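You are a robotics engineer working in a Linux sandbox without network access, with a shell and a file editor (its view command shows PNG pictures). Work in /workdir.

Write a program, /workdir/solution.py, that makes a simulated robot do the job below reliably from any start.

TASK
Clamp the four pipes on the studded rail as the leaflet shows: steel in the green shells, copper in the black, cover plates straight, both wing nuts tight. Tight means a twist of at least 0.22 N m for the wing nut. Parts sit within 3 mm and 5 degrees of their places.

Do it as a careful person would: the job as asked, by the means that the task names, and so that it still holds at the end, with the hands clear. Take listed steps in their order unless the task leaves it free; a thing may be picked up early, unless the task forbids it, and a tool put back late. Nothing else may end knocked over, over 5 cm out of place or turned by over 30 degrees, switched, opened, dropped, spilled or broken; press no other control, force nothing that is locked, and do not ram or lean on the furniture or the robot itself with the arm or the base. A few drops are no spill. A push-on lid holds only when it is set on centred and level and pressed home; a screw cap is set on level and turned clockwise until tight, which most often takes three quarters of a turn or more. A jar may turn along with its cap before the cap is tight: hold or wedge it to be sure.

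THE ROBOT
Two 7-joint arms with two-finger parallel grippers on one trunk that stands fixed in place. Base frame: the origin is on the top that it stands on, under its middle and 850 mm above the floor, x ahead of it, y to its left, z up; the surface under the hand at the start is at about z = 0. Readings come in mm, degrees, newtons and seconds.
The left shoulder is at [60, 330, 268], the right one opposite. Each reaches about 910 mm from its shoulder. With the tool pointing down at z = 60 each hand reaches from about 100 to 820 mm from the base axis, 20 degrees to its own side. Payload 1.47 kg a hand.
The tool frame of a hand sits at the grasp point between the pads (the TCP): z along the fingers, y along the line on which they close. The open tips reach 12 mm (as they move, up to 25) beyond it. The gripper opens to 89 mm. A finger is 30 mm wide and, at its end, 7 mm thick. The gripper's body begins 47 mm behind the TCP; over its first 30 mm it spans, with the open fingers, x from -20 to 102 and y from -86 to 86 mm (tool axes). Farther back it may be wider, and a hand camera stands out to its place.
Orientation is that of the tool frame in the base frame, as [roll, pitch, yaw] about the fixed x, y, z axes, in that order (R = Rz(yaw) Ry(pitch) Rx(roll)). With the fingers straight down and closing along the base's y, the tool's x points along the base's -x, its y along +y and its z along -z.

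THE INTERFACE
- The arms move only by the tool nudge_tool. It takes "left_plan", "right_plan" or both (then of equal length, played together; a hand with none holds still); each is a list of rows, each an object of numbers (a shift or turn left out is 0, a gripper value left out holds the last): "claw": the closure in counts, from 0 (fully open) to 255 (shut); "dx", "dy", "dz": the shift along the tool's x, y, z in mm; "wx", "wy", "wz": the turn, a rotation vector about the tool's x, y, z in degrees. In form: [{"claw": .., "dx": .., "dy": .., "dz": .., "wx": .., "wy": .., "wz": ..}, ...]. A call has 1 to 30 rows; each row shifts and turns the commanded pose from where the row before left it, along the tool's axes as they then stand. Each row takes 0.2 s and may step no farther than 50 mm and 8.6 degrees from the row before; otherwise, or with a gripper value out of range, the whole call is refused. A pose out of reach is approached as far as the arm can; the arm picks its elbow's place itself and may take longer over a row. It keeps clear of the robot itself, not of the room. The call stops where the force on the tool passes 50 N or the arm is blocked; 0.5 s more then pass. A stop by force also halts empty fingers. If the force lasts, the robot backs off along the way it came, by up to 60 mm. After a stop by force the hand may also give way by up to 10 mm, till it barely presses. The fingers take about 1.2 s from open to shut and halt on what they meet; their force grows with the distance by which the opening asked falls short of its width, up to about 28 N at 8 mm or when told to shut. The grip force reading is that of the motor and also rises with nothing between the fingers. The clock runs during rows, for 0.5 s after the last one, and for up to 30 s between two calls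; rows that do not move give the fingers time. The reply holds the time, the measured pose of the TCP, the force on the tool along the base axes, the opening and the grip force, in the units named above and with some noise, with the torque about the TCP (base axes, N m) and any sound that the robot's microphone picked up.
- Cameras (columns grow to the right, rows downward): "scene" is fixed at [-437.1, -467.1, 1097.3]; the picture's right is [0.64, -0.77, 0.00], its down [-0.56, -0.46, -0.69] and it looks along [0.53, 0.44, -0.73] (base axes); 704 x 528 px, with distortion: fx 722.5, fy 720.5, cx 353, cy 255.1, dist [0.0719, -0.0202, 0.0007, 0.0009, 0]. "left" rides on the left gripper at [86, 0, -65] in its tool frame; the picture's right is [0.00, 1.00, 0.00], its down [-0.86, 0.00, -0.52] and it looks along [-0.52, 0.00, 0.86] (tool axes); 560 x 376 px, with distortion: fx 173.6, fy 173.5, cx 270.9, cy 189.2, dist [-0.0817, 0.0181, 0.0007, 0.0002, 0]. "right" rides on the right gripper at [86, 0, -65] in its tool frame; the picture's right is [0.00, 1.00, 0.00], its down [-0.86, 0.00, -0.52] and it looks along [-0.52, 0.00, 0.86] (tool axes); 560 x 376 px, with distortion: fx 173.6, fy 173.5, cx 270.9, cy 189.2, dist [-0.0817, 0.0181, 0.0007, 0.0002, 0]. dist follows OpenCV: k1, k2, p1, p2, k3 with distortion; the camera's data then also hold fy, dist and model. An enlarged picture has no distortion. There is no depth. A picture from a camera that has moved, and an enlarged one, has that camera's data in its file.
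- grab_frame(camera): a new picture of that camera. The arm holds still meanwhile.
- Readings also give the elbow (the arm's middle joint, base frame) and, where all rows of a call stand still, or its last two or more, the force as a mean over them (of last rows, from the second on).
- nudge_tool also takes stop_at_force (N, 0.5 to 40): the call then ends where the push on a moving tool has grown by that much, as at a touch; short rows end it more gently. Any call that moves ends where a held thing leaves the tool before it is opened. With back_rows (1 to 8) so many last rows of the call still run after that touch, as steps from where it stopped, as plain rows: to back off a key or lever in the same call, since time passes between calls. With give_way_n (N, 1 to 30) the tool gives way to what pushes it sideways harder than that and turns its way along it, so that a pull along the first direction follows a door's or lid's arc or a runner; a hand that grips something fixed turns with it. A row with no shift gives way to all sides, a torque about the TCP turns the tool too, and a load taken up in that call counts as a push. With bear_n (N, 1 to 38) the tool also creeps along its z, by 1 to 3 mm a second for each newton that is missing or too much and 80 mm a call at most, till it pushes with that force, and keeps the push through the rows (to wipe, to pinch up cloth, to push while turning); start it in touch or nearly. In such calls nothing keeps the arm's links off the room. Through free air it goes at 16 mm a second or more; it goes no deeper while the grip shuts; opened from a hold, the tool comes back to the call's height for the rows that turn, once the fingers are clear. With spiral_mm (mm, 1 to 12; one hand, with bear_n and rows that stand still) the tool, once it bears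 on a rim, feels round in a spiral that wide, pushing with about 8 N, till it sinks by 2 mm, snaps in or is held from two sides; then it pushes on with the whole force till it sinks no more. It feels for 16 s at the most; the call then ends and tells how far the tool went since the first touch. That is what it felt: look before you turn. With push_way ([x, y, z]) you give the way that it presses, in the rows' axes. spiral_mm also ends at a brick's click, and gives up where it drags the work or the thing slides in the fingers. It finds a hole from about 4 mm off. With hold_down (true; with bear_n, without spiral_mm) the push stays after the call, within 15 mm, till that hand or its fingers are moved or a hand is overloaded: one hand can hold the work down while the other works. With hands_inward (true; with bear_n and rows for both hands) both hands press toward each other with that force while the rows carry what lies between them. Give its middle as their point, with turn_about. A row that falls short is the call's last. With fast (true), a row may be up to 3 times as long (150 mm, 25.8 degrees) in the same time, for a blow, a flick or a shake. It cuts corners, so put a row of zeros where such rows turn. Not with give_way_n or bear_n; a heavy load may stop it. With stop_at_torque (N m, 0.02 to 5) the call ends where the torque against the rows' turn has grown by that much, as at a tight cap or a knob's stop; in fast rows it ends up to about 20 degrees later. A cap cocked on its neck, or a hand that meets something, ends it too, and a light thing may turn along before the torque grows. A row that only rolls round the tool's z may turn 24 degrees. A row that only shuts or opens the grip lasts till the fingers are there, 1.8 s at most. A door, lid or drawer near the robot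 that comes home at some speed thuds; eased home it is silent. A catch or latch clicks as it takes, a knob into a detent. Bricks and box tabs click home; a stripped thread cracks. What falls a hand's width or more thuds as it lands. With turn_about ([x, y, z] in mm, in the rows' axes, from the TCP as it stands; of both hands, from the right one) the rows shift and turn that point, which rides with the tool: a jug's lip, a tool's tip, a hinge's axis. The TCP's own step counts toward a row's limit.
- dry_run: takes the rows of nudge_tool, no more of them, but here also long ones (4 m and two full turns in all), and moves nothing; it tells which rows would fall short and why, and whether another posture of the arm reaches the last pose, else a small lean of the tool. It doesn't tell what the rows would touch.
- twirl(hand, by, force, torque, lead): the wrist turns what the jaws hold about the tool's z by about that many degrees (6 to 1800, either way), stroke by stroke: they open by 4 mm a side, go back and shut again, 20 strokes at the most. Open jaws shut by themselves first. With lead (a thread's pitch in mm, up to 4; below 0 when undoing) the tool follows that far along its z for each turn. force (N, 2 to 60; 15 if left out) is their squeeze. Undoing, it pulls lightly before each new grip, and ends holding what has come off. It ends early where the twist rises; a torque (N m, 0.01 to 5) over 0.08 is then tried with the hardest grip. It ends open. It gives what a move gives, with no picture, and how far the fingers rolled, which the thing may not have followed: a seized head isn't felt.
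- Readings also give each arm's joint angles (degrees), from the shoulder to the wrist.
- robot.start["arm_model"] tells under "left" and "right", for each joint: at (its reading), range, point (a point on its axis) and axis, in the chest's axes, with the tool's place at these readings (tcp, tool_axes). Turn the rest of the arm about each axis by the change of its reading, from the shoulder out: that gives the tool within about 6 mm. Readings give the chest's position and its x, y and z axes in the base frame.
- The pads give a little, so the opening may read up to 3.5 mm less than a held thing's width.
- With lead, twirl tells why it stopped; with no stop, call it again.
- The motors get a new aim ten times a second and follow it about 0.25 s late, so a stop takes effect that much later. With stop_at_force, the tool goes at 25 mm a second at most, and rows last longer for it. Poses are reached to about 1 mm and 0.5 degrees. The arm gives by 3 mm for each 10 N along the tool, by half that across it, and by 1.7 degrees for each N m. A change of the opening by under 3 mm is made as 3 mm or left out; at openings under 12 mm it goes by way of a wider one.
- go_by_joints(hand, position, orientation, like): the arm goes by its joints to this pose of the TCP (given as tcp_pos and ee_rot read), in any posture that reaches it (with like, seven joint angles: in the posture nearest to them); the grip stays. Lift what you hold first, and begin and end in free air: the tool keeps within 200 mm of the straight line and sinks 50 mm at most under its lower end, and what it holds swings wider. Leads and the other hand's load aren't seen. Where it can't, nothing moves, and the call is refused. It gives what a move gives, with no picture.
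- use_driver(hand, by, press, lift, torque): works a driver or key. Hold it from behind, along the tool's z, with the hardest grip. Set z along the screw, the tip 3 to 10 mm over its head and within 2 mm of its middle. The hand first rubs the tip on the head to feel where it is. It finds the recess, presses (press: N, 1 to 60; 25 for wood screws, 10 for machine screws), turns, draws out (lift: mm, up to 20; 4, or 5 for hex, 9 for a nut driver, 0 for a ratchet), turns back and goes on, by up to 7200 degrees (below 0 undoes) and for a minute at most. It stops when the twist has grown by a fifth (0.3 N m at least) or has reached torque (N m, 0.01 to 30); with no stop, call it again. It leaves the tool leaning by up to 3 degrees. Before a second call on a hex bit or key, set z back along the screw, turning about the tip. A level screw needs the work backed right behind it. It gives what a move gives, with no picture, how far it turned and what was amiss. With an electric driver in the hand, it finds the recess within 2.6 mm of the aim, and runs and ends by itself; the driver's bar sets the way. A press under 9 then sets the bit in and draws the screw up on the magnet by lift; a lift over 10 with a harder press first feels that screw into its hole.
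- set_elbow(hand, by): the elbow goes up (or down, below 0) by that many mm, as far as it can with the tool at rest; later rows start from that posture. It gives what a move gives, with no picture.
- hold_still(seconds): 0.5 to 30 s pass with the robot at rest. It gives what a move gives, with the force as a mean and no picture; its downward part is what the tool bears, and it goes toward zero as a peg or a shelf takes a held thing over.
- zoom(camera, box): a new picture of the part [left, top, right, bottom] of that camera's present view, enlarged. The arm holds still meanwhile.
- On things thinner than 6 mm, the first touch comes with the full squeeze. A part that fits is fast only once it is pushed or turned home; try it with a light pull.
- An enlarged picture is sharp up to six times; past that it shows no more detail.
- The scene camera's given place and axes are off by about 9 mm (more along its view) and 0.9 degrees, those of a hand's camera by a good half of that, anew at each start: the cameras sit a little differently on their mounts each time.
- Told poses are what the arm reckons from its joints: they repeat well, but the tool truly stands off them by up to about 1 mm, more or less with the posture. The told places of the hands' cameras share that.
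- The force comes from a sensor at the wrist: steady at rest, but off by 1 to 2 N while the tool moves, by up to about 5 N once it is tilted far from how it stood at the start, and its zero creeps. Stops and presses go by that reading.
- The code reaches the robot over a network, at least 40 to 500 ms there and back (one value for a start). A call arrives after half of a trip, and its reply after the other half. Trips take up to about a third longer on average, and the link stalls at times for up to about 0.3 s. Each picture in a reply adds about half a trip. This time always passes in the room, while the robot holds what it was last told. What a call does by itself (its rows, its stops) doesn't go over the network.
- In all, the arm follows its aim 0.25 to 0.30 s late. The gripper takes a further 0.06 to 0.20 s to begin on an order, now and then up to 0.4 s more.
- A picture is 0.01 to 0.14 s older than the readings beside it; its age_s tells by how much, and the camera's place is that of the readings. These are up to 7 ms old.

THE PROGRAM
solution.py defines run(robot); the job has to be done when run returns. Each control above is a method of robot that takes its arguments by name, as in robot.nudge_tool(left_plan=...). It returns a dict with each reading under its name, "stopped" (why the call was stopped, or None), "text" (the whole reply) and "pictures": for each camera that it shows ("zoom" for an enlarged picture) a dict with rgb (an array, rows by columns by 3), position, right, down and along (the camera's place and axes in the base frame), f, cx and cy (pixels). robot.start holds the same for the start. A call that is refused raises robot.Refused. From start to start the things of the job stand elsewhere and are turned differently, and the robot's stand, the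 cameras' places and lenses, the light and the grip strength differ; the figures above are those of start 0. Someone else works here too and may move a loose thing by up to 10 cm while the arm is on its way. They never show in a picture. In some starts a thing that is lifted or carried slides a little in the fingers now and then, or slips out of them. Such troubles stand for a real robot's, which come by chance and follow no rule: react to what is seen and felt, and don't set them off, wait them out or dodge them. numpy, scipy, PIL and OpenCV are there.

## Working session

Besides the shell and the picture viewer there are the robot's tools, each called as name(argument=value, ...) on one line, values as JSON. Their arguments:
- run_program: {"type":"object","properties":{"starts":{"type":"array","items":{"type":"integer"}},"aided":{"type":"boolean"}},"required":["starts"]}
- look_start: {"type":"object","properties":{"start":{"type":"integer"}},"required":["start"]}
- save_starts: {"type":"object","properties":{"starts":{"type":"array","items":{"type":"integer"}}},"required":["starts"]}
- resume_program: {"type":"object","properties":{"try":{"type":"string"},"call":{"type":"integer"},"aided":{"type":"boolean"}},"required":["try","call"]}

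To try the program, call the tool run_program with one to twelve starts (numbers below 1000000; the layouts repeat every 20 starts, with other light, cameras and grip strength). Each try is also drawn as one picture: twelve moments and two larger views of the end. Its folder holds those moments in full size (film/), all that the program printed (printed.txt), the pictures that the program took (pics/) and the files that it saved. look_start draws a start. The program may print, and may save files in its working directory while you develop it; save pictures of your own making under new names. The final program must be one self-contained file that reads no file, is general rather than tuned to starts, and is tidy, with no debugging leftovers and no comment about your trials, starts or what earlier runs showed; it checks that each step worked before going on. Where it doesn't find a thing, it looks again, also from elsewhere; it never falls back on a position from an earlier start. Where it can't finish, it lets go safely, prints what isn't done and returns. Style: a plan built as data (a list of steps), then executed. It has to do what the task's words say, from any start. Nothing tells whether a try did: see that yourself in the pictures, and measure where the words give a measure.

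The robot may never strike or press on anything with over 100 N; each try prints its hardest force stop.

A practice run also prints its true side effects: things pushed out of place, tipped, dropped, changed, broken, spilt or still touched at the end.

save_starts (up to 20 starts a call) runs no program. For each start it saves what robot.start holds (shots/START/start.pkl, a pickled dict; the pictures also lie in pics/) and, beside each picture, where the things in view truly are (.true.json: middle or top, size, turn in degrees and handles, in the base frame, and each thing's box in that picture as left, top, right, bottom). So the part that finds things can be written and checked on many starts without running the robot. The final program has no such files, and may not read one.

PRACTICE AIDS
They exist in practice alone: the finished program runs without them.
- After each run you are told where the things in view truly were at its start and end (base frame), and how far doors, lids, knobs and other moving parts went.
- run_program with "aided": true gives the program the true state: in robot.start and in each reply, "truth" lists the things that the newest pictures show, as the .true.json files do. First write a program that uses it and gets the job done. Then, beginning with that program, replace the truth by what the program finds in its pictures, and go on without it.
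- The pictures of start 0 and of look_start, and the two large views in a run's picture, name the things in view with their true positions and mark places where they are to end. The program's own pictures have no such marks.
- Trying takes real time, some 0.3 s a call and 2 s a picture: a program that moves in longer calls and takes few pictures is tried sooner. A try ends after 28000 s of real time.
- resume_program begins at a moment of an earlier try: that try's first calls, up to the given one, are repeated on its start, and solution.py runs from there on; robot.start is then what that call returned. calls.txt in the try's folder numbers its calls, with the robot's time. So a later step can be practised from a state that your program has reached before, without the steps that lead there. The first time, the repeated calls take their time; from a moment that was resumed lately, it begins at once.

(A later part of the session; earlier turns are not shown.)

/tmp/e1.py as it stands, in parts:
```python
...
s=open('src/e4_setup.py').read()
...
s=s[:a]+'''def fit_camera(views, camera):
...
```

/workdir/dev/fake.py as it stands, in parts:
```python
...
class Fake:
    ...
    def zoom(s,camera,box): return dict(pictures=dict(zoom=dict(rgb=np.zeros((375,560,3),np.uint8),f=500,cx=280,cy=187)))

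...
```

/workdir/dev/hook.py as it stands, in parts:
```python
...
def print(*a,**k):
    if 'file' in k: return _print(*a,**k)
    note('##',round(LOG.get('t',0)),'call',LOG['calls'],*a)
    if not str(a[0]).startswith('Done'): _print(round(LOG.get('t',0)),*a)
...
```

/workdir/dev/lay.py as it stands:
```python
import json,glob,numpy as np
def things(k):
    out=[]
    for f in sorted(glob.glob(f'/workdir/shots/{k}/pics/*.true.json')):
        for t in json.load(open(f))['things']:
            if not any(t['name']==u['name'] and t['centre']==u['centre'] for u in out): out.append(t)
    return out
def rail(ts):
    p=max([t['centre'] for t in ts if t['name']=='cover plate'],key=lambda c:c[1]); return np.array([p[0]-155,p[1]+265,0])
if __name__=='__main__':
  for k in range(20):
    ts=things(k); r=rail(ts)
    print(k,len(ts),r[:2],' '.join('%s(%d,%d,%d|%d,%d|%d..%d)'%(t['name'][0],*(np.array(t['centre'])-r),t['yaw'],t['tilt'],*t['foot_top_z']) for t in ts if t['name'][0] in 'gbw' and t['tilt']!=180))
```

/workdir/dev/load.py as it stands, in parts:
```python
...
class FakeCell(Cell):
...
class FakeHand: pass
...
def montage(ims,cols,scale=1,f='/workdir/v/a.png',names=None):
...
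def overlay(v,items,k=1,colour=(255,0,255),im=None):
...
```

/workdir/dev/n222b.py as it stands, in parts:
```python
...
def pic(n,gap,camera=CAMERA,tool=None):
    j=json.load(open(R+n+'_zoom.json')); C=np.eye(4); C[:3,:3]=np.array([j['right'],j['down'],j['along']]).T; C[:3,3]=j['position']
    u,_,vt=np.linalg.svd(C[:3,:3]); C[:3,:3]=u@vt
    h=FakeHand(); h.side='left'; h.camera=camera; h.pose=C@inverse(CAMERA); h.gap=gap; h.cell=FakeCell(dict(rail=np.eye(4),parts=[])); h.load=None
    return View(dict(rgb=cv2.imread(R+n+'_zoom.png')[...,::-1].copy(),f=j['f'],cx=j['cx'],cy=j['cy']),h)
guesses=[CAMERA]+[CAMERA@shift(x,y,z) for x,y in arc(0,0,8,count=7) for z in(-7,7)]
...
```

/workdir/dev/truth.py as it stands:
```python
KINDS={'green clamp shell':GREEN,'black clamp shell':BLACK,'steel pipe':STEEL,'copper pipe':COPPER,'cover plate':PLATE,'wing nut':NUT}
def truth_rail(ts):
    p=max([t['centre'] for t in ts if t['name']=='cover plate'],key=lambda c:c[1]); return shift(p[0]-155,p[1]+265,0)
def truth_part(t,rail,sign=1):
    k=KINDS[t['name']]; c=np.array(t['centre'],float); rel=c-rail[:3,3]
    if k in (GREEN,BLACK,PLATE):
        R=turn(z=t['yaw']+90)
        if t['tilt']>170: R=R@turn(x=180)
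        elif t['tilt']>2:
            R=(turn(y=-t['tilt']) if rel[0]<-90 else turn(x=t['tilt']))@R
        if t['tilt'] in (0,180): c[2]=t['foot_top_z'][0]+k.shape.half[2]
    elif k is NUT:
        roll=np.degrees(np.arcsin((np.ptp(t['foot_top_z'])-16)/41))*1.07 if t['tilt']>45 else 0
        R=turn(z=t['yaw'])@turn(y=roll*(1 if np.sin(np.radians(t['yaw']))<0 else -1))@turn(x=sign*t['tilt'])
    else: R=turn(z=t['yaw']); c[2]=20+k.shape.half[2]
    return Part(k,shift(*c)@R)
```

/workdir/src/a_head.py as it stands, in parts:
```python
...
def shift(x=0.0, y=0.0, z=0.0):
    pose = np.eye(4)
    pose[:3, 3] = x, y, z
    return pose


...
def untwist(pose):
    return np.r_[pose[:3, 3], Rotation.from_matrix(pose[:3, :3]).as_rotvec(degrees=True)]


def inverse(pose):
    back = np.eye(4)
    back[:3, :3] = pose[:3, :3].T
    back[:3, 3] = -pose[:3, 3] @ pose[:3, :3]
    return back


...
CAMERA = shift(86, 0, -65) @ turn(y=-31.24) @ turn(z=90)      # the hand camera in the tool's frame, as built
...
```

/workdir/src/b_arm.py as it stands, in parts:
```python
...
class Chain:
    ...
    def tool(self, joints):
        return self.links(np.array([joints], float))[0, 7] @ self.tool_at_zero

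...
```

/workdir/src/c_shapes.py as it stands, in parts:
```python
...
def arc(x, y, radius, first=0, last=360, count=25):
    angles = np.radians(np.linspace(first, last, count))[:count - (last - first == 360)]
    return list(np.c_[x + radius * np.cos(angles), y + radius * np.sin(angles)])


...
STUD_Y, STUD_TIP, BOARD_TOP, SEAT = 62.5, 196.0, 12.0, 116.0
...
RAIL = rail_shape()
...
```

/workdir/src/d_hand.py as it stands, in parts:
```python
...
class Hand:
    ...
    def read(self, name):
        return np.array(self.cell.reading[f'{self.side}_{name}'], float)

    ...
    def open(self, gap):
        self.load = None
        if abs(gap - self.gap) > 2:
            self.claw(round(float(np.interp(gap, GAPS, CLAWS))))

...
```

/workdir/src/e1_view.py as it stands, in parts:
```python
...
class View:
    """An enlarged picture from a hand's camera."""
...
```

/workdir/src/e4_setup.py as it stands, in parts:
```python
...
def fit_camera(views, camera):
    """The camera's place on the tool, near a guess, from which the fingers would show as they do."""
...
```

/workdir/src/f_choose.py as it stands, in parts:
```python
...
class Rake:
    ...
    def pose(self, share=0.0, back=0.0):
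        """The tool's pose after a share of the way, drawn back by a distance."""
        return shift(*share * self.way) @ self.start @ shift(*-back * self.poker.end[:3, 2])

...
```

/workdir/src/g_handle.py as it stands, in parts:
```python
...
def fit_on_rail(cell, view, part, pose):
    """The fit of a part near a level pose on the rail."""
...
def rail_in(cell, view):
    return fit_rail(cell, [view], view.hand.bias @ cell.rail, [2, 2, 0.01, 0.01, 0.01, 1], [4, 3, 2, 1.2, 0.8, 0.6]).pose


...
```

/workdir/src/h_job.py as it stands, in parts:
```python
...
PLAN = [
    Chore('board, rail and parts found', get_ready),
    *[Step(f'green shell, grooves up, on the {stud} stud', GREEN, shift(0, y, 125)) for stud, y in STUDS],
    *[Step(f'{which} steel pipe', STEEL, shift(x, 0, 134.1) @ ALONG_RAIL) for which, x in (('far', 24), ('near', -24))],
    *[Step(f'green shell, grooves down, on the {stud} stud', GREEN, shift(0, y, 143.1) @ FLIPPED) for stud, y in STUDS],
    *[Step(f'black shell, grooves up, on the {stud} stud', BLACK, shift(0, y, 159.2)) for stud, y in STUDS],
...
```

```bash
cd /workdir; awk '{printf "%s:%.0f%s ", $1, $2, ($4=="nudge_tool"?"":substr($4,1,1))} END{print ""}' runs/055_start228/calls.txt | cut -c1-2600; ls runs/055_start228/pics/*zoom.png | sed 's/.*\///;s/_zoom.png//' | tr '\n' ' '; ls runs/055_start228/film; sed -n '/^def pipe_kind/,/^def /p' src/c_shapes.py
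```

```text
1:1 2:2 3:4 4:4z 5:6 6:6z 7:8 8:8z 9:10 10:10z 11:15g 12:19g 13:19z 14:21g 15:21z 16:26g 17:26z 18:28g 19:28z 20:32g 21:32z 22:36g 23:38g 24:40g 25:40z 26:44g 27:45z 28:46g 29:46z 30:50g 31:50z 32:54g 33:56g 34:56z 35:56z 36:57z 37:58z 38:58z 39:59z 40:60z 41:61z 42:62z 43:63z 44:64z 45:64z 46:65z 47:67z 48:69g 49:69z 50:70z 51:70z 52:72z 53:73z 54:77g 55:79g 56:79z 57:79z 58:79z 59:80z 60:80z 61:85g 62:86g 63:89g 64:89z 65:93 66:95 67:97 68:97z 69:98 70:100g 71:102g 72:102z 73:103 74:106 75:113 76:117 77:119 78:120 79:122 80:123 81:123z 82:126 83:131g 84:132g 85:134g 86:134z 87:137 88:139 89:140 90:140z 91:142 92:145g 93:146g 94:146z 95:148 96:151 97:157 98:162 99:163 100:164 101:165 102:165z 103:168 104:170g 105:173g 106:175g 107:175z 108:178 109:180 110:182 111:183 112:185g 113:186g 114:188g 115:191 116:194 117:196 118:198 119:198z 120:200 121:203g 122:205g 123:205z 124:207 125:210 126:211 127:212 128:214g 129:216g 130:217g 131:221 132:224 133:226 134:227 135:228 136:228z 137:232 138:235g 139:235z 140:238 141:240 142:242 143:242z 144:243 145:245g 146:247g 147:247z 148:248 149:252 150:258 151:261 152:262 153:264 154:264z 155:266 156:267g 157:267z 158:272g 159:272z 160:273g 161:273z 162:278g 163:278z 164:282 165:284g 166:285g 167:287g 168:287z 169:290 170:292 171:293 172:294z 173:295 174:297g 175:298g 176:298z 177:299 178:302 179:309 180:310 181:312 182:312z 183:314 184:315g 185:315z 186:319g 187:319z 188:321g 189:321z 190:326g 191:326z 192:330 193:334g 194:336g 195:336z 196:339 197:341 198:342 199:342z 200:344 201:346g 202:350g 203:350z 204:351 205:354 206:358 207:360 208:361 209:361z 210:363 211:365g 212:367g 213:367z 214:370 215:372 216:374 217:374z 218:375 219:376g 220:378g 221:378z 222:379 223:382 224:388 225:389 226:390 227:391z 228:395 229:397g 230:399g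 231:401g 232:401z 233:404 234:406 235:408 236:409 237:411g 238:412g 239:415 240:418 241:420 242:421 243:421z 244:424 245:425g 246:426g 247:426z 248:429 249:431 250:433 251:434 252:436g 253:438g 254:440 255:443 256:445 257:446 258:446z 259:448g 260:450 261:452 262:453 263:454 264:455 265:456 266:457 267:458 268:458z 269:463 270:465g 271:467g 272:467z 273:470 274:472 275:474 276:474z 277:475 278:477g 279:479g 280:479z 281:480 282:484 283:488 284:489 285:490 286:490z 287:494 288:496g 289:498g 290:498z 291:501 292:503 293:505 294:505z 295:507 296:508g 297:511g 298:511z 299:513 300:516 301:518 302:520 303:521 304:522z 305:524 306:526g 307:528g 308:528z 309:531 310:533 311:535 312:535z 313:536 314:538g 315:541g 316:541z 317:543 318:546 319:548 320:549 321:549z 322:552 323:555g 324:557g 325:558g 326:558z
004 007 009 011 015 018 020 023 025 030 033 035 038 042 043 044 045 046 047 048 049 050 052 053 054 055 056 059 060 061 062 063 067 068 069 070 071 076 081 086 098 105 109 114 124 130 144 149 164 167 172 176 184 188 190 192 194 200 204 209 215 219 221 223 225 230 234 238 245 249 254 258 264 270 282 286 298 308 313 317 321 328 332 336 340 347 351 355 359 365 370 374 380 386 392 396 401 407 410 414 418 499 503 507 513 519 524 527 00_0s.png
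01_44s.png
02_85s.png
03_126s.png
04_180s.png
05_252s.png
06_314s.png
07_440s.png
08_604s.png
09_747s.png
10_876s.png
11_1002s.png
def pipe_kind(metal, diameter, slots, cap_tint):
    radius = diameter / 2
    shape = Shape([Prism(arc(0, 0, radius), -110, 110, turn(y=90))], spacing=2.5)
    grips, end_grips = (list(filter(shows_cap, list_grips(shape, 1, diameter, (0, 15, -15, 30, -30), offsets, (8, 10))))
                        for offsets in ((0, 15, -15, 30, -30), (55, -55, 80, -80, 100, -100)))
    half = np.array([110, radius * 0.95, radius * 0.35])
    return Kind(metal + ' pipe', metal, shape, grips, [np.eye(4)], HALF_TURN, homes=[(55, y, 20 + radius) for y in slots],
                end_grips=end_grips, cap_tint=cap_tint, solids=[box(-half, half, turn(x=roll)) for roll in range(0, 180, 45)], least=0.2)


def plate_kind():
```

View /workdir/runs/055_start228/film.png

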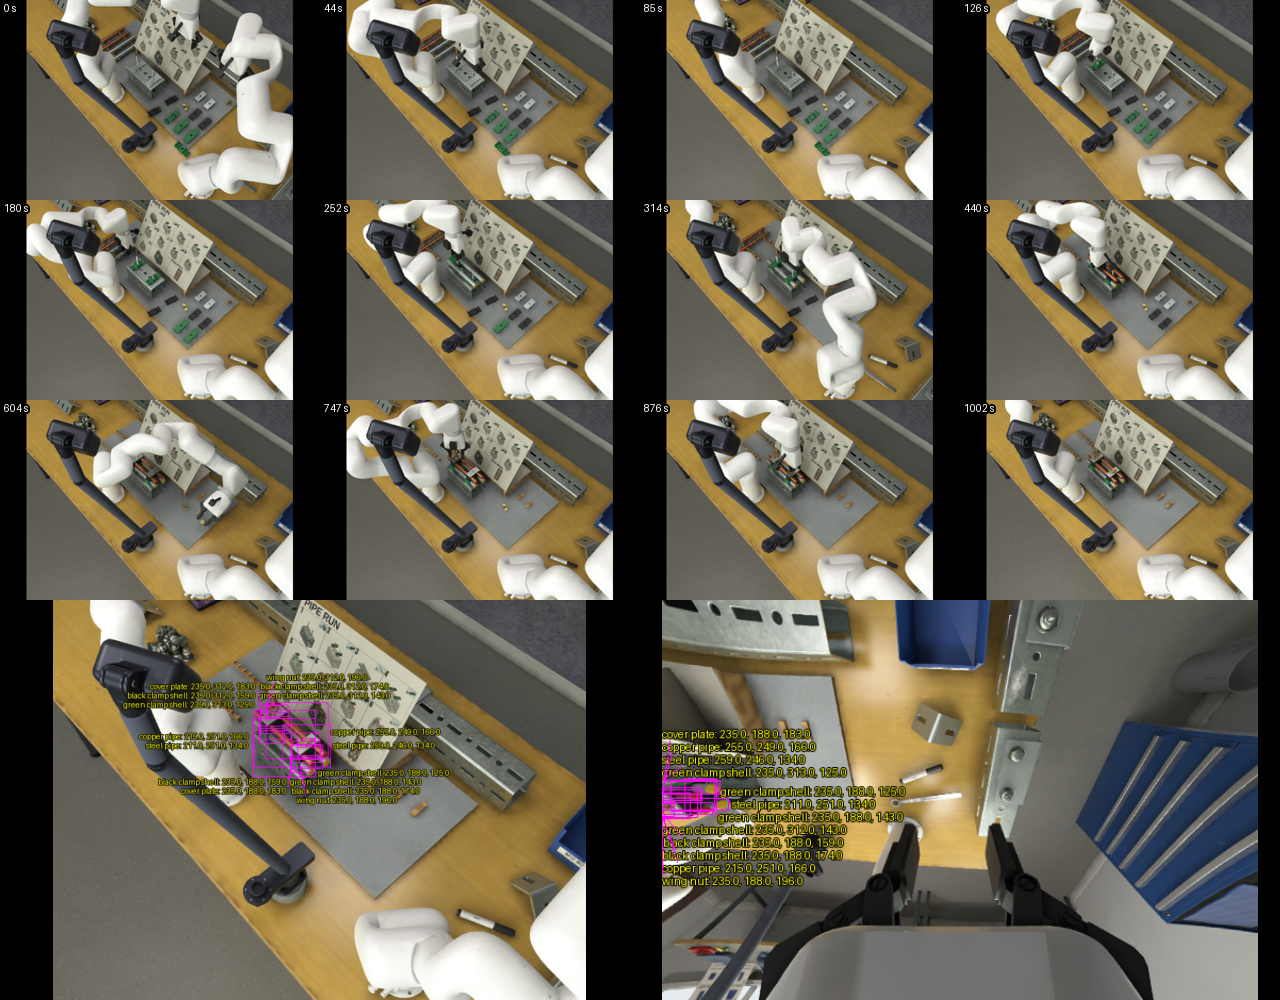

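```bash
cd /workdir; python3 - <<'E'
import cv2,numpy as np
exec(open('/workdir/dev/load.py').read())
ns=['144','149','167','172','176','184','188','190','192']
ims=[cv2.imread(f'runs/055_start228/pics/{n}_zoom.png')[...,::-1] for n in ns]
montage(ims,3,0.85,names=ns)
E
ls runs/055_start228/pics | head -0
```

```text
(no output)
```

View /workdir/v/a.png

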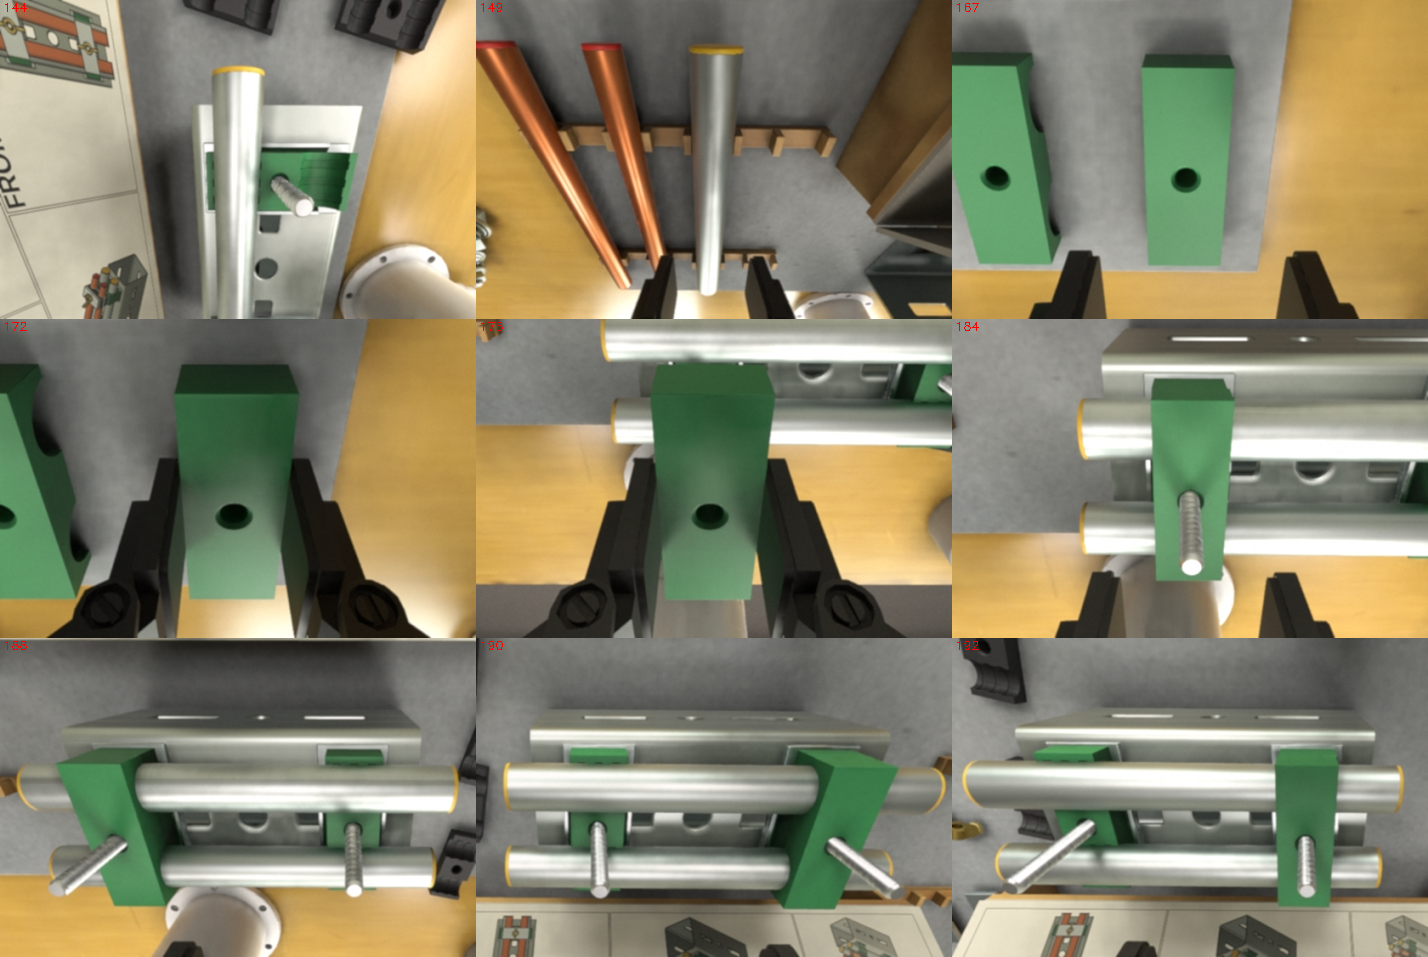

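```bash
cd /workdir; cat > dev/pics.py <<'E'
exec(open('/workdir/dev/load.py').read())
class Run:
    def __init__(s,run,rail,cal=dict(right=('004','007'),left=('009','011'))):
        s.R=run+'/pics/'; s.rail=rail; s.cams={}
        guesses=[CAMERA]+[CAMERA@shift(x,y,z) for x,y in arc(0,0,8,count=7) for z in(-7,7)]
        for side,(a,b) in cal.items():
            vs=[s.pic(a,30,None),s.pic(b,88.8,None)]
            best=max((fit_camera(vs,g) for g in guesses),key=lambda f:f.quality); print(side,best.quality,untwist(inverse(CAMERA)@best.pose)); s.cams[side]=best.pose
    def pic(s,n,gap,side,parts=()):
        j=json.load(open(s.R+n+'_zoom.json')); C=np.eye(4); C[:3,:3]=np.array([j['right'],j['down'],j['along']]).T; C[:3,3]=j['position']
        u,_,vt=np.linalg.svd(C[:3,:3]); C[:3,:3]=u@vt
        h=FakeHand(); h.side=side; h.camera=s.cams.get(side,CAMERA); h.pose=C@inverse(CAMERA); h.gap=gap; h.cell=FakeCell(dict(rail=s.rail,parts=parts)); h.load=None; h.bias=np.eye(4)
        v=View(dict(rgb=cv2.imread(s.R+n+'_zoom.png')[...,::-1].copy(),f=j['f'],cx=j['cx'],cy=j['cy']),h); v.cell=h.cell
        return v
STEPS=[s for s in PLAN if isinstance(s,Step)]
def mounted(rail,n): return [(s.kind.name,rail@s.place,True) for s in STEPS[:n]]
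E
cat > dev/p228.py <<'E'
exec(open('/workdir/dev/pics.py').read())
rail=shift(235,250,0); R=Run('runs/055_start228',rail); ims=[]
for n,k,side,gap in (('144',2,'left',33),('164',3,'left',33),('184',4,'left',38),('188',5,'left',88),('190',5,'left',88),('192',5,'left',88),('194',5,'left',88)):
    v=R.pic(n,gap,side,mounted(rail,k+1)); cell=v.cell; cell.parts[-1].placed=k==5
    if k==5: cell.parts.pop()
    r=rail_in(cell,v); out=[]
    for p in cell.parts[2:4]:
        f=fit_on_rail(cell,v,p,p.pose); out.append((p,f)); print(n,'tool',v.tool[:3,3],'rail',r[:3,3],'%.1f'%untwist(r)[5],'pipe',f.pose[:3,3],'q %.2f'%f.quality,'rel',untwist(inverse(r)@f.pose)[:3])
    ims.append(overlay(v,[(RAIL,r@shift(z=SEAT))]+[(p.kind.shape,f.pose) for p,f in out]+[(p.kind.shape,r@inverse(rail)@p.pose) for p in cell.parts[:2]],2))
montage(ims[:4],2,0.7)
E
python3 dev/p228.py
```

```text
right 0.6658061678290128 [ -0.63   1.66 -13.08   0.25  -0.3    0.06]
left 0.6413791351748641 [-3.05  2.33  2.96  0.08  0.   -0.21]
144 tool [258.76 247.59 234.89] rail [235.47 248.02   0.  ] -0.2 pipe [257.87 247.5  134.1 ] q 1.47 rel [ 22.4   -0.45 134.1 ]
164 tool [211.02 234.49 240.62] rail [235.98 247.81  -0.  ] -0.5 pipe [259.38 247.09 134.1 ] q 1.85 rel [ 23.4   -0.52 134.1 ]
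164 tool [211.02 234.49 240.62] rail [235.98 247.81  -0.  ] -0.5 pipe [211.   248.33 134.1 ] q 1.74 rel [-24.98   0.31 134.1 ]
184 tool [235.11 310.81 239.46] rail [234.34 248.4    0.  ] -0.6 pipe [258.37 244.58 134.1 ] q 1.28 rel [ 24.07  -3.57 134.1 ]
184 tool [235.11 310.81 239.46] rail [234.34 248.4    0.  ] -0.6 pipe [209.87 249.58 134.1 ] q 0.97 rel [-24.48   0.93 134.1 ]
188 tool [235.77 186.49 254.64] rail [236.27 248.11  -0.  ] -0.2 pipe [260.19 244.58 134.1 ] q 0.90 rel [ 23.94  -3.43 134.1 ]
188 tool [235.77 186.49 254.64] rail [236.27 248.11  -0.  ] -0.2 pipe [212.38 249.17 134.1 ] q 0.58 rel [-23.89   0.95 134.1 ]
190 tool [234.81 186.2  254.68] rail [234.34 246.98  -0.  ] -0.2 pipe [258.88 243.75 134.1 ] q 0.68 rel [ 24.54  -3.14 134.1 ]
190 tool [234.81 186.2  254.68] rail [234.34 246.98  -0.  ] -0.2 pipe [210.56 248.33 134.1 ] q 0.83 rel [-23.78   1.27 134.1 ]
192 tool [234.24 311.47 255.02] rail [234.46 248.02  -0.  ] -0.2 pipe [258.18 244.58 134.1 ] q 0.79 rel [ 23.74  -3.34 134.1 ]
192 tool [234.24 311.47 255.02] rail [234.46 248.02  -0.  ] -0.2 pipe [210.3  249.17 134.1 ] q 0.85 rel [-24.16   1.05 134.1 ]
194 tool [235.74 311.38 254.65] rail [235.84 248.35  -0.  ] -0.5 pipe [260.12 244.58 134.1 ] q 0.82 rel [ 24.32  -3.54 134.1 ]
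194 tool [235.74 311.38 254.65] rail [235.84 248.35  -0.  ] -0.5 pipe [211.12 250.   134.1 ] q 0.53 rel [-24.73   1.43 134.1 ]
```

View /workdir/v/a.png

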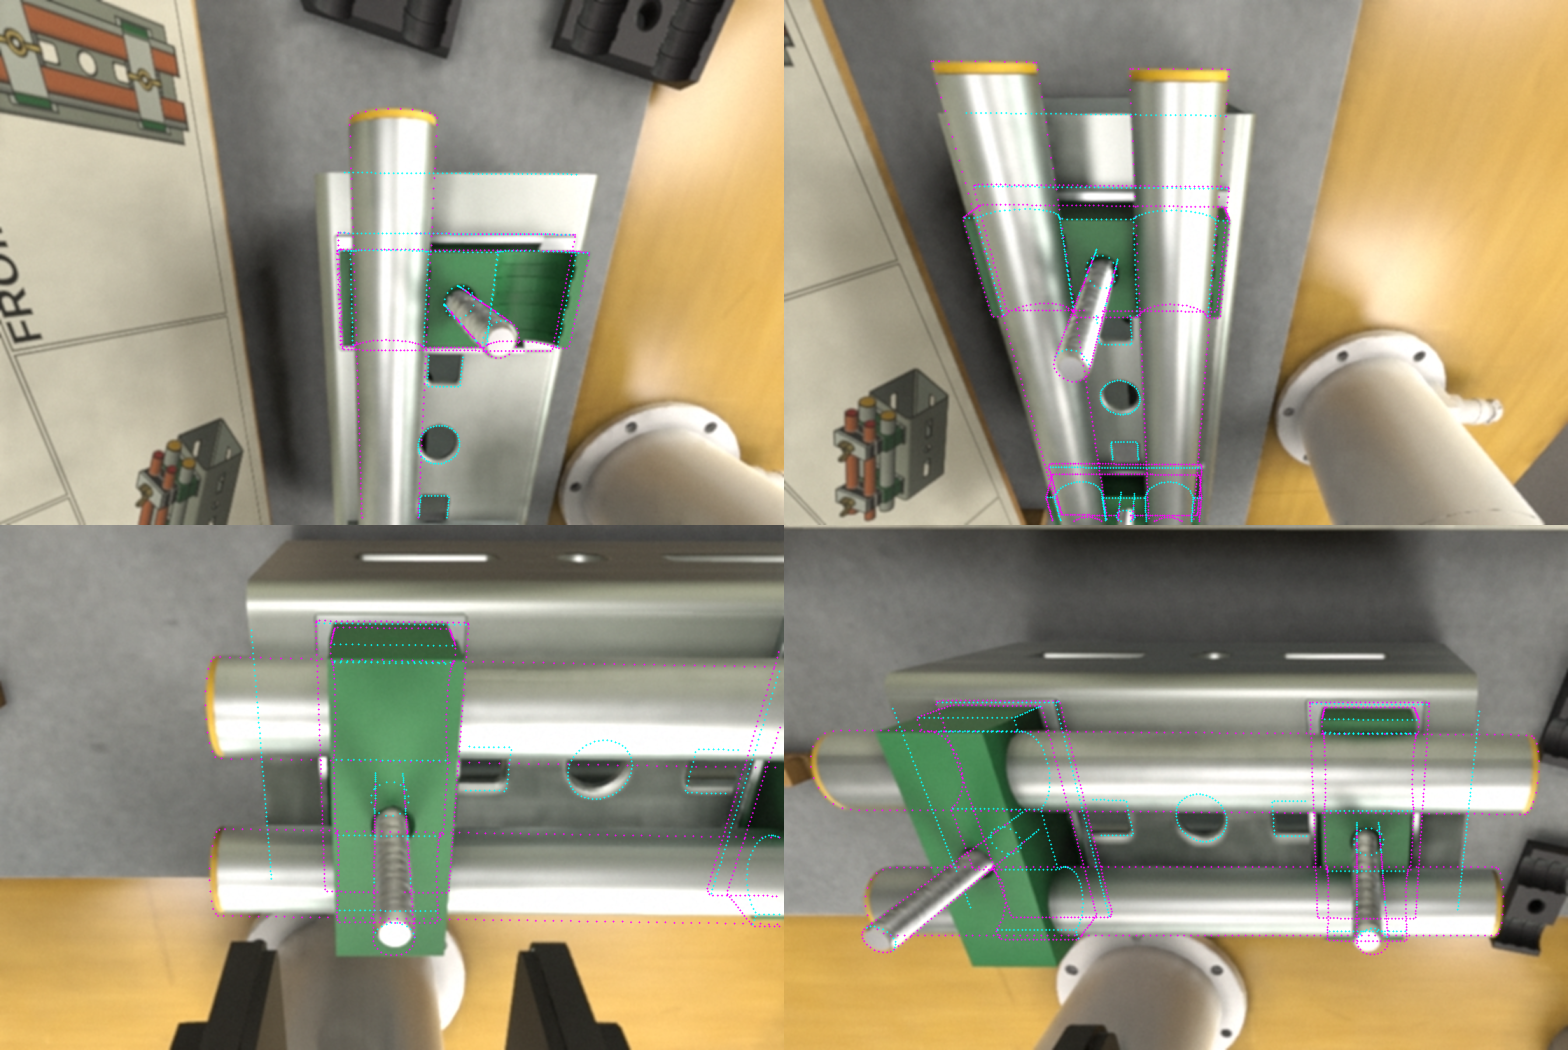

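```bash
cd /workdir; cat > dev/p228.py <<'E'
exec(open('/workdir/dev/pics.py').read())
rail=shift(235.5,248,0); R=Run('runs/055_start228',rail); ims=[]
for n,k,side,gap in (('164',3,'left',33),('176',3,'left',30),('184',4,'left',38)):
    v=R.pic(n,gap,side,mounted(rail,k+1)); cell=v.cell; out=[]
    for p in cell.parts[2:4]:
        f=fit_on_rail(cell,v,p,p.pose); out.append((p,f)); print(n,'tool',v.tool[:3,3],v.tool[:3,1],'pipe',f.pose[:3,3],'q %.2f'%f.quality)
    ims.append(overlay(v,[(p.kind.shape,f.pose) for p,f in out],2))
montage(ims[:2],2,0.7)
for f in sorted(glob.glob('runs/055_start228/pics/1[4-8]*zoom.json')):
    j=json.load(open(f)); print(f[-13:],j['position'])
E
python3 dev/p228.py; sed -n '118,156p' runs/055_start228/calls.txt | tr '\n' ';'
```

```text
right 0.6658061678290128 [ -0.63   1.66 -13.08   0.25  -0.3    0.06]
left 0.6413791351748641 [-3.05  2.33  2.96  0.08  0.   -0.21]
164 tool [211.02 234.49 240.62] [-1.  0.  0.] pipe [260.14 247.17 134.1 ] q 1.83
164 tool [211.02 234.49 240.62] [-1.  0.  0.] pipe [210.88 248.42 134.1 ] q 1.73
176 tool [236.19 311.15 240.64] [-0. -1.  0.] pipe [260.44 248.42 134.1 ] q 0.80
176 tool [236.19 311.15 240.64] [-0. -1.  0.] pipe [211.88 249.67 134.1 ] q 0.84
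184 tool [235.11 310.81 239.46] [-0. -1.  0.] pipe [259.31 244.25 134.1 ] q 1.26
184 tool [235.11 310.81 239.46] [-0. -1.  0.] pipe [210.5  249.67 134.1 ] q 0.97
144_zoom.json [258.8, 161.6, 299.9]
149_zoom.json [411.8, 550.9, 155.5]
164_zoom.json [210.8, 134.7, 281.4]
167_zoom.json [274.1, -142.0, 174.8]
172_zoom.json [276.8, -141.5, 109.8]
176_zoom.json [322.0, 311.1, 305.9]
184_zoom.json [320.7, 310.7, 305.0]
188_zoom.json [321.5, 186.3, 320.0]
118 197.7 s nudge_tool;119 197.8 s zoom;120 200.4 s nudge_tool;121 203.0 s go_by_joints;122 204.9 s go_by_joints;123 205.0 s zoom;124 207.3 s nudge_tool;125 209.6 s nudge_tool;126 211.0 s nudge_tool;127 212.2 s nudge_tool;128 213.9 s go_by_joints;129 215.5 s go_by_joints;130 217.3 s go_by_joints;131 220.9 s nudge_tool;132 224.2 s nudge_tool;133 226.2 s nudge_tool;134 227.2 s nudge_tool;135 228.4 s nudge_tool;136 228.5 s zoom;137 232.4 s nudge_tool;138 235.1 s go_by_joints;139 235.2 s zoom;140 238.2 s nudge_tool;141 240.5 s nudge_tool;142 241.9 s nudge_tool;143 242.0 s zoom;144 243.4 s nudge_tool;145 245.3 s go_by_joints;146 247.2 s go_by_joints;147 247.3 s zoom;148 248.3 s nudge_tool;149 251.5 s nudge_tool;150 258.1 s nudge_tool;151 260.6 s nudge_tool;152 262.1 s nudge_tool;153 263.6 s nudge_tool;154 263.7 s zoom;155 265.6 s nudge_tool;156 267.1 s go_by_joints;
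```

View /workdir/v/a.png

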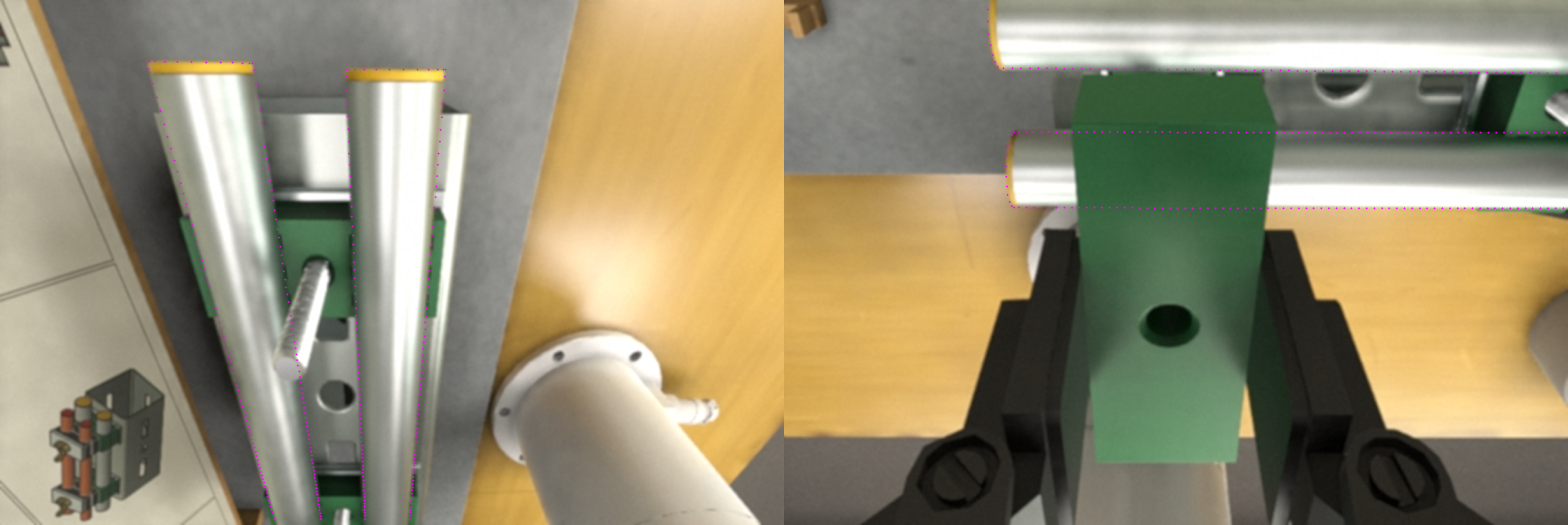

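```bash
cd /workdir; sed -n '/^def list_grips/,/^def shows_cap/p;/^def shell_kind/,/^def pipe_kind/p;/^def plate_kind/,/^def wing_end/p' src/c_shapes.py; grep -n "def finger_reach" -A22 src/*.py | cut -d- -f3- | cut -c1-160; grep -h "take.*FINAL" runs/053*/log.txt | grep -v wing | cut -c1-150; sed -n '/^def get_ready/,$p' src/e4_setup.py; cat dev/res.sh
```

```text
def list_grips(shape, axis, width, headings, offsets, depths, final=True, middle=0.0, risk=0.0):
    """The grips that close along one of the shape's axes, without meeting anything wider."""
    closing = np.eye(3)[axis]
    others = np.delete(np.arange(3), axis)
    grid = middle * closing[None]
    for other in others:
        steps = np.arange(-shape.half[other] + 0.25, shape.half[other], 0.5 if shape.half[other] < 25 else 1.0)
        grid = (grid[:, None] + np.outer(steps, np.eye(3)[other])).reshape(-1, 3)
    faces = [grid[shape.holds(grid + side * closing * (width / 2 - 0.3))] for side in (1, -1)]
    wider = grid[shape.holds(grid + closing * (width / 2 + 1)) | shape.holds(grid - closing * (width / 2 + 1))]
    for heading, offset, depth in itertools.product(headings, offsets, depths):
        along = twist([0, 0, 0, *closing * heading])[:3, :3] @ -np.eye(3)[others[1]]
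        across = np.cross(closing, along)
        under = [face[np.abs(face @ across - offset) < 15] for face in faces]
        if min(map(len, under)) == 0:
            continue
        tip = max((face @ along).min() for face in under) + depth
        held = min((face[face @ along < tip] for face in under), key=len)
        if ((np.abs(wider @ across - offset) < 17) & (wider @ along < tip + 1)).any() or tip - (grid @ along).min() > 55:
            continue
        bite = np.minimum(tip - held @ along, 16 - np.abs(held @ across - offset))
        cost = 8 / min(bite.max(), 7.5) + 4 / (np.ptp(held @ across) + 4) + np.linalg.norm(held.mean(0)) / 20 + abs(offset) / 20
        cost += 0.3 * max(9 - bite.max(), 0) * final
        for side in (1, -1):
            pose = shift(*middle * closing + offset * across + (tip - finger_reach(width)) * along)
            pose[:3, :3] = np.transpose([side * across, side * closing, along])
            yield Grip(pose, width, cost + risk + 0.4 * (width > 50) + (width > 75), final)


@dataclass(eq=False)
class Kind:
    name: str
    colour: str
    shape: Shape
    grips: list
    rests: list             # the turns in which it can lie
    twins: list             # the turns that leave it as it was
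    count: int = 2
    homes: tuple = ()       # where the board has places for it
    end_grips: tuple = ()   # for a pipe, the grips that will draw it along but not carry it
    cap_tint: tuple = ()    # for a pipe, the weights of red, green and blue that bring out its caps
    solids: list = None
    overreach: float = 0.0  # how far the fingers may reach below it, so that it is let go that much above its seat
    grain: float = 2.0      # the mesh of the coarse search
    trials: int = 5         # how many of its best matches are fitted closely
    least: float = 0.3      # the least quality of a true fit

    def __post_init__(self):
        half, self.is_pipe = self.shape.half, bool(self.cap_tint)
        self.yaw_step = 180 / np.ceil(0.9 * half[0] / self.grain)
        self.solids = self.solids or [box(-half, half)]
        radius = max(half.min(), 6.0)
        spans = np.maximum(half - radius, 0)
        places = [np.linspace(-span, span, int(np.ceil(1.5 * span / radius)) + 1) for span in spans]
        self.balls = np.array([(*centre, radius * 1.2) for centre in itertools.product(*places)])


ALL_ROUND, HALF_TURN = range(0, 360, 15), [np.eye(4), turn(z=180)]


def shell_kind(colour, *sizes):
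def shell_kind(colour, *sizes):
    shape = shell_shape(*sizes)
    shape = shell_shape(*sizes)
    grips = [grip for axis in range(3) for grip in list_grips(
    grips = [grip for axis in range(3) for grip in list_grips(
        shape, axis, 2 * shape.half[axis], ALL_ROUND, (0, 10, -10, 22, -22), (5.2, 6.6, 9, 12, 17))]
        shape, axis, 2 * shape.half[axis], ALL_ROUND, (0, 10, -10, 22, -22), (5.2, 6.6, 9, 12, 17))]
    return Kind(colour + ' shell', colour, shape, grips, [np.eye(4), turn(x=180), turn(x=90), turn(y=90)], HALF_TURN, 4)
    return Kind(colour + ' shell', colour, shape, grips, [np.eye(4), turn(x=180), turn(x=90), turn(y=90)], HALF_TURN, 4)




def shows_cap(grip):
def shows_cap(grip):
    """Whether the camera sees a pipe's near end before the fingers go in."""
    eye = grip.pose @ shift(z=-HOVER) @ CAMERA
    return angle(eye[:3, 2], (110 * np.sign(grip.pose[0, 0]), 0, 0) - eye[:3, 3]) < 43


def pipe_kind(metal, diameter, slots, cap_tint):
def plate_kind():
    shape = Shape([Prism(rectangle(-33, -15, 33, 15), -2.5, 2.5)], bore(4.5, 2.5))
    headings = [face + lean for face in (0, 180) for lean in (0, 10, -10, 20, -20)]
    grips = [grip for axis in (0, 1) for grip in list_grips(shape, axis, 2 * shape.half[axis], headings, (0, 10, -10), (3.7, 4.6, 9))]
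    return Kind('cover plate', 'steel', shape, grips, [np.eye(4)], HALF_TURN + [turn(x=180), turn(y=180)],
                homes=[(155, -265, 23), (155, -330, 23)], overreach=5, least=0.4)


def wing_end_grips(shape):
src/b_arm.py:33:def finger_reach(gap):
    """How far the finger tips stand beyond the tool point at this opening."""
    return np.sqrt(55.0 ** 2 - (gap / 2 - 9) ** 2) - 30.0


def gripper_balls(gap):
    """The gripper as balls (x, y, z, radius) in the tool frame; all but the fingers have a margin."""
    y, z = gap / 2, finger_reach(gap)
    side = [(x, y + 3.3, z - back, 3.4) for x in np.linspace(-12.6, 12.6, 5) for back in (3.4, 10, 18, 27, 36)]
    side += [(x, y + out, z, 0) for x in (-15.5, 15.5) for out in (0, 6.6)]
    side += [(0, y + 7.5, z - 14, 6.5), (0, y + 9, z - 25, 7), (0, y + 12, z - 35, 9),
             (9, y + 11, z - 46, 12), (-9, y + 11, z - 46, 12), (0, y + 19, z - 52, 13),
             (0, y + 26, z - 63, 19.5), (0, y / 2 + 37, z / 2 - 77, 19),
             (0, 14, -69, 23), (0, 30, -69, 23), (0, 22, -92, 32), (0, 12, -118, 40)]
    side += [(84, 6, -78, 14), (96, 6, -79, 15), (91, 6, -89, 14), (-44, 7, -89, 18), (-44, 7, -108, 18), (0, 42, -162, 14)]
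    middle = [(0, 0, -69, 23), (0, 0, -150, 45), (70, 0, -95, 12), (55, 0, -106, 12), (40, 0, -117, 12)]
    return np.array(side + [(x, -y, z, r) for x, y, z, r in side] + middle)


# The right arm, stretched upward, as (link, x, y, z, radius) from its shoulder; the left is its mirror image.
ARM_BALLS = np.array([
    (0, 0, 0, -240, 48), (0, 0, 0, -200, 48), (0, 0, 0, -160, 48), (0, 0, 0, -120, 48), (1, 0, 0, -70, 50),
    (1, 0, 0, 0, 54), (1, 0, 40, 0, 50), (2, 0, 90, 0, 50), (2, 0, 95, 60, 48), (2, 0, 55, 120, 48),
 take 62 green shell [-114.4 -252.4   18.7] left FINAL w 30.0 o 46 at [0.6 0.  2.3] lean 6 -> 15 goal [  0.2  62.5 125. ] tip 0
 take 71 green shell [-175.8 -279.     9. ] left FINAL w 30.0 o 46 at [0.6 0.  2.3] lean 15 -> 15 goal [  0.2  62.5 125. ] tip 0
 take 90 green shell [-113.2   27.1   19.2] right FINAL w 30.0 o 46 at [-0.6  0.   2.2] lean 7 -> 15 goal [ -0.2 -62.5 125. ] tip 0
 take 113 steel pipe [ 55.3 245.5  32.5] left FINAL w 25.0 o 41 at [-1.   0.  -3.7] lean 15 -> 15 goal [ 24.   -0.1 134.1] tip 0
 take 131 steel pipe [ 55.2 301.   32.5] left FINAL w 25.0 o 41 at [-1.   0.  -3.7] lean 15 -> 15 goal [-24.    0.1 134.1] tip 0
 take 149 green shell [ -46.9 -389.    21. ] left FINAL w 30.0 o 46 at [-0.   0.   0.2] lean 0 -> 0 goal [  0.2  62.5 143.1] tip 180
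 take 166 green shell [ -46.4 -318.8   21. ] left FINAL w 30.0 o 46 at [-0.   0.   0.2] lean 0 -> 0 goal [ -0.2 -62.5 143.1] tip 180
 take 183 black shell [ 250.8 -268.5   19.2] right FINAL w 30.0 o 38 at [-0.1  0.   0.5] lean 15 -> 15 goal [  0.2  62.5 159.2] tip 0
 take 202 black shell [  55.9 -180.8   19.2] right FINAL w 30.0 o 46 at [ 0.  0. -2.] lean 0 -> 0 goal [ -0.2 -62.5 159.2] tip 0
 take 221 copper pipe [ 55.5 355.2  29. ] left FINAL w 18.0 o 34 at [ 0.   0.  -7.8] lean 0 -> 0 goal [ 20.   -0.1 166.4] tip 0
 take 237 copper pipe [ 55.6 404.7  29. ] left FINAL w 18.0 o 34 at [ 0.   0.  -7.8] lean 0 -> 0 goal [-20.    0.1 166.4] tip 0
 take 252 black shell [  54.7 -389.6   19.3] left FINAL w 68.0 o 84 at [0. 0. 2.] lean 0 -> 0 goal [  0.2  62.5 173.7] tip 180
 take 269 black shell [  55.3 -319.1   19.2] left FINAL w 68.0 o 84 at [0. 0. 2.] lean 0 -> 0 goal [ -0.2 -62.5 173.7] tip 180
 take 287 cover plate [ 154.3 -329.9   23.4] right FINAL w 30.0 o 46 at [ 0.   0.  -6.8] lean 0 -> 0 goal [  0.2  62.5 183.3] tip 0
 take 304 cover plate [ 154.7 -264.8   23.4] right FINAL w 66.0 o 82 at [ 0.   0.7 -4.2] lean 10 -> 10 goal [ -0.2 -62.5 183.3] tip 0
 take 58 green shell [ -85.2 -225.8   21. ] left FINAL w 30.0 o 46 at [-0.6  0.   2.2] lean 15 -> 15 goal [ -0.2  62.5 125. ] tip 0
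 take 78 green shell [-118.2  -98.6   15.3] right FINAL w 82.0 o 89 at [  0.  -10.5   0.6] lean 14 -> 15 goal [  0.2 -62.5 125. ] tip 0
 take 100 steel pipe [ 55.4 245.2  32.5] left FINAL w 25.0 o 41 at [ 0.   0.  -7.8] lean 0 -> 0 goal [ 24.    0.1 134.1] tip 0
 take 115 steel pipe [ 55.4 301.2  32.5] left FINAL w 25.0 o 41 at [ 0.   0.  -7.8] lean 0 -> 0 goal [-24.   -0.1 134.1] tip 0
 take 130 green shell [ -45.7 -390.9   21. ] left FINAL w 30.0 o 46 at [-0.   0.   0.2] lean 0 -> 0 goal [ -0.2  62.5 143.1] tip 180
 take 146 green shell [ -45.7 -320.8   21. ] left FINAL w 30.0 o 46 at [-0.   0.   0.2] lean 0 -> 0 goal [  0.2 -62.5 143.1] tip 180
 take 163 black shell [ 236.6 -239.1   19.2] right FINAL w 68.0 o 84 at [ 0.  10.7  1.3] lean 15 -> 15 goal [ -0.2  62.5 159.2] tip 0
 take 184 black shell [  33.3 -163.5   19.2] right FINAL w 30.0 o 46 at [ 0.  0. -2.] lean 0 -> 0 goal [  0.2 -62.5 159.2] tip 0
 take 203 copper pipe [ 55.5 354.5  29. ] left FINAL w 18.0 o 34 at [ 0.   0.  -7.8] lean 0 -> 0 goal [ 20.    0.1 166.4] tip 0
 take 218 copper pipe [ 55.6 404.2  29. ] left FINAL w 18.0 o 34 at [ 0.   0.  -7.8] lean 0 -> 0 goal [-20.   -0.1 166.4] tip 0
 take 233 black shell [  55.5 -390.8   19.2] right FINAL w 68.0 o 84 at [0. 0. 2.] lean 0 -> 0 goal [ -0.2  62.5 173.7] tip 180
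 take 251 black shell [  55.4 -320.4   19.2] right FINAL w 68.0 o 84 at [0. 0. 2.] lean 0 -> 0 goal [  0.2 -62.5 173.7] tip 180
 take 269 cover plate [ 154.5 -330.4   23.6] right FINAL w 30.0 o 46 at [ 0.   0.  -6.8] lean 0 -> 0 goal [ -0.2  62.5 183.3] tip 0
 take 288 cover plate [ 154.5 -265.3   23.6] right FINAL w 66.0 o 82 at [ 0.   0.7 -4.2] lean 10 -> 10 goal [  0.2 -62.5 183.3] tip 0
def get_ready(cell):
    """Finds the board, the rail and the parts."""
    for hand in cell.hands:
        hand.retreat(shift(z=max(CLEAR_HEIGHT - hand.aim[2, 3], 0)) @ hand.aim)
    for hand in cell.hands:
        calibrate(hand)
    find_board(cell)
    right, left = cell.hands
    find_rail(cell, right)
    distance, degrees = apart(cell.board, cell.rail)
    if distance < 25 and degrees < 4:       # the rail stands on its mark then, and shows best where the board is
        cell.board = cell.rail
    with contextlib.suppress(Trouble):
        left.bias = measure_rail(cell, left) @ inverse(cell.rail)
    survey(cell, [PLATE, GREEN, BLACK, NUT])
    survey(cell, [COPPER, STEEL], apply(cell.board, STEEL.homes[1]))
#!/bin/bash
# res.sh statefile : builds a solution that goes on from a saved state
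cd /workdir
python3 dev/embed.py $1 > /tmp/state_embed.py
cat > /tmp/res_run.py <<'E'
def run(robot):
    cell=restore_state(robot,STATE); cell.last_seen={k:apply(cell.board,(55,330,12)) for k in(STEEL,COPPER)}
    n=sum(p.placed for p in cell.parts); to_do=PLAN[n+1+(n>8):][:STEPS]
    try:
        while to_do:
            to_do[0].carry_out(cell); print(f'Done: {to_do.pop(0).words}')
    except Trouble as trouble: print('Stopped',trouble)
E
echo "STEPS=${2:-20}" >> /tmp/state_embed.py
bash dev/mk.sh dev/hook.py /tmp/state_embed.py /tmp/res_run.py
```

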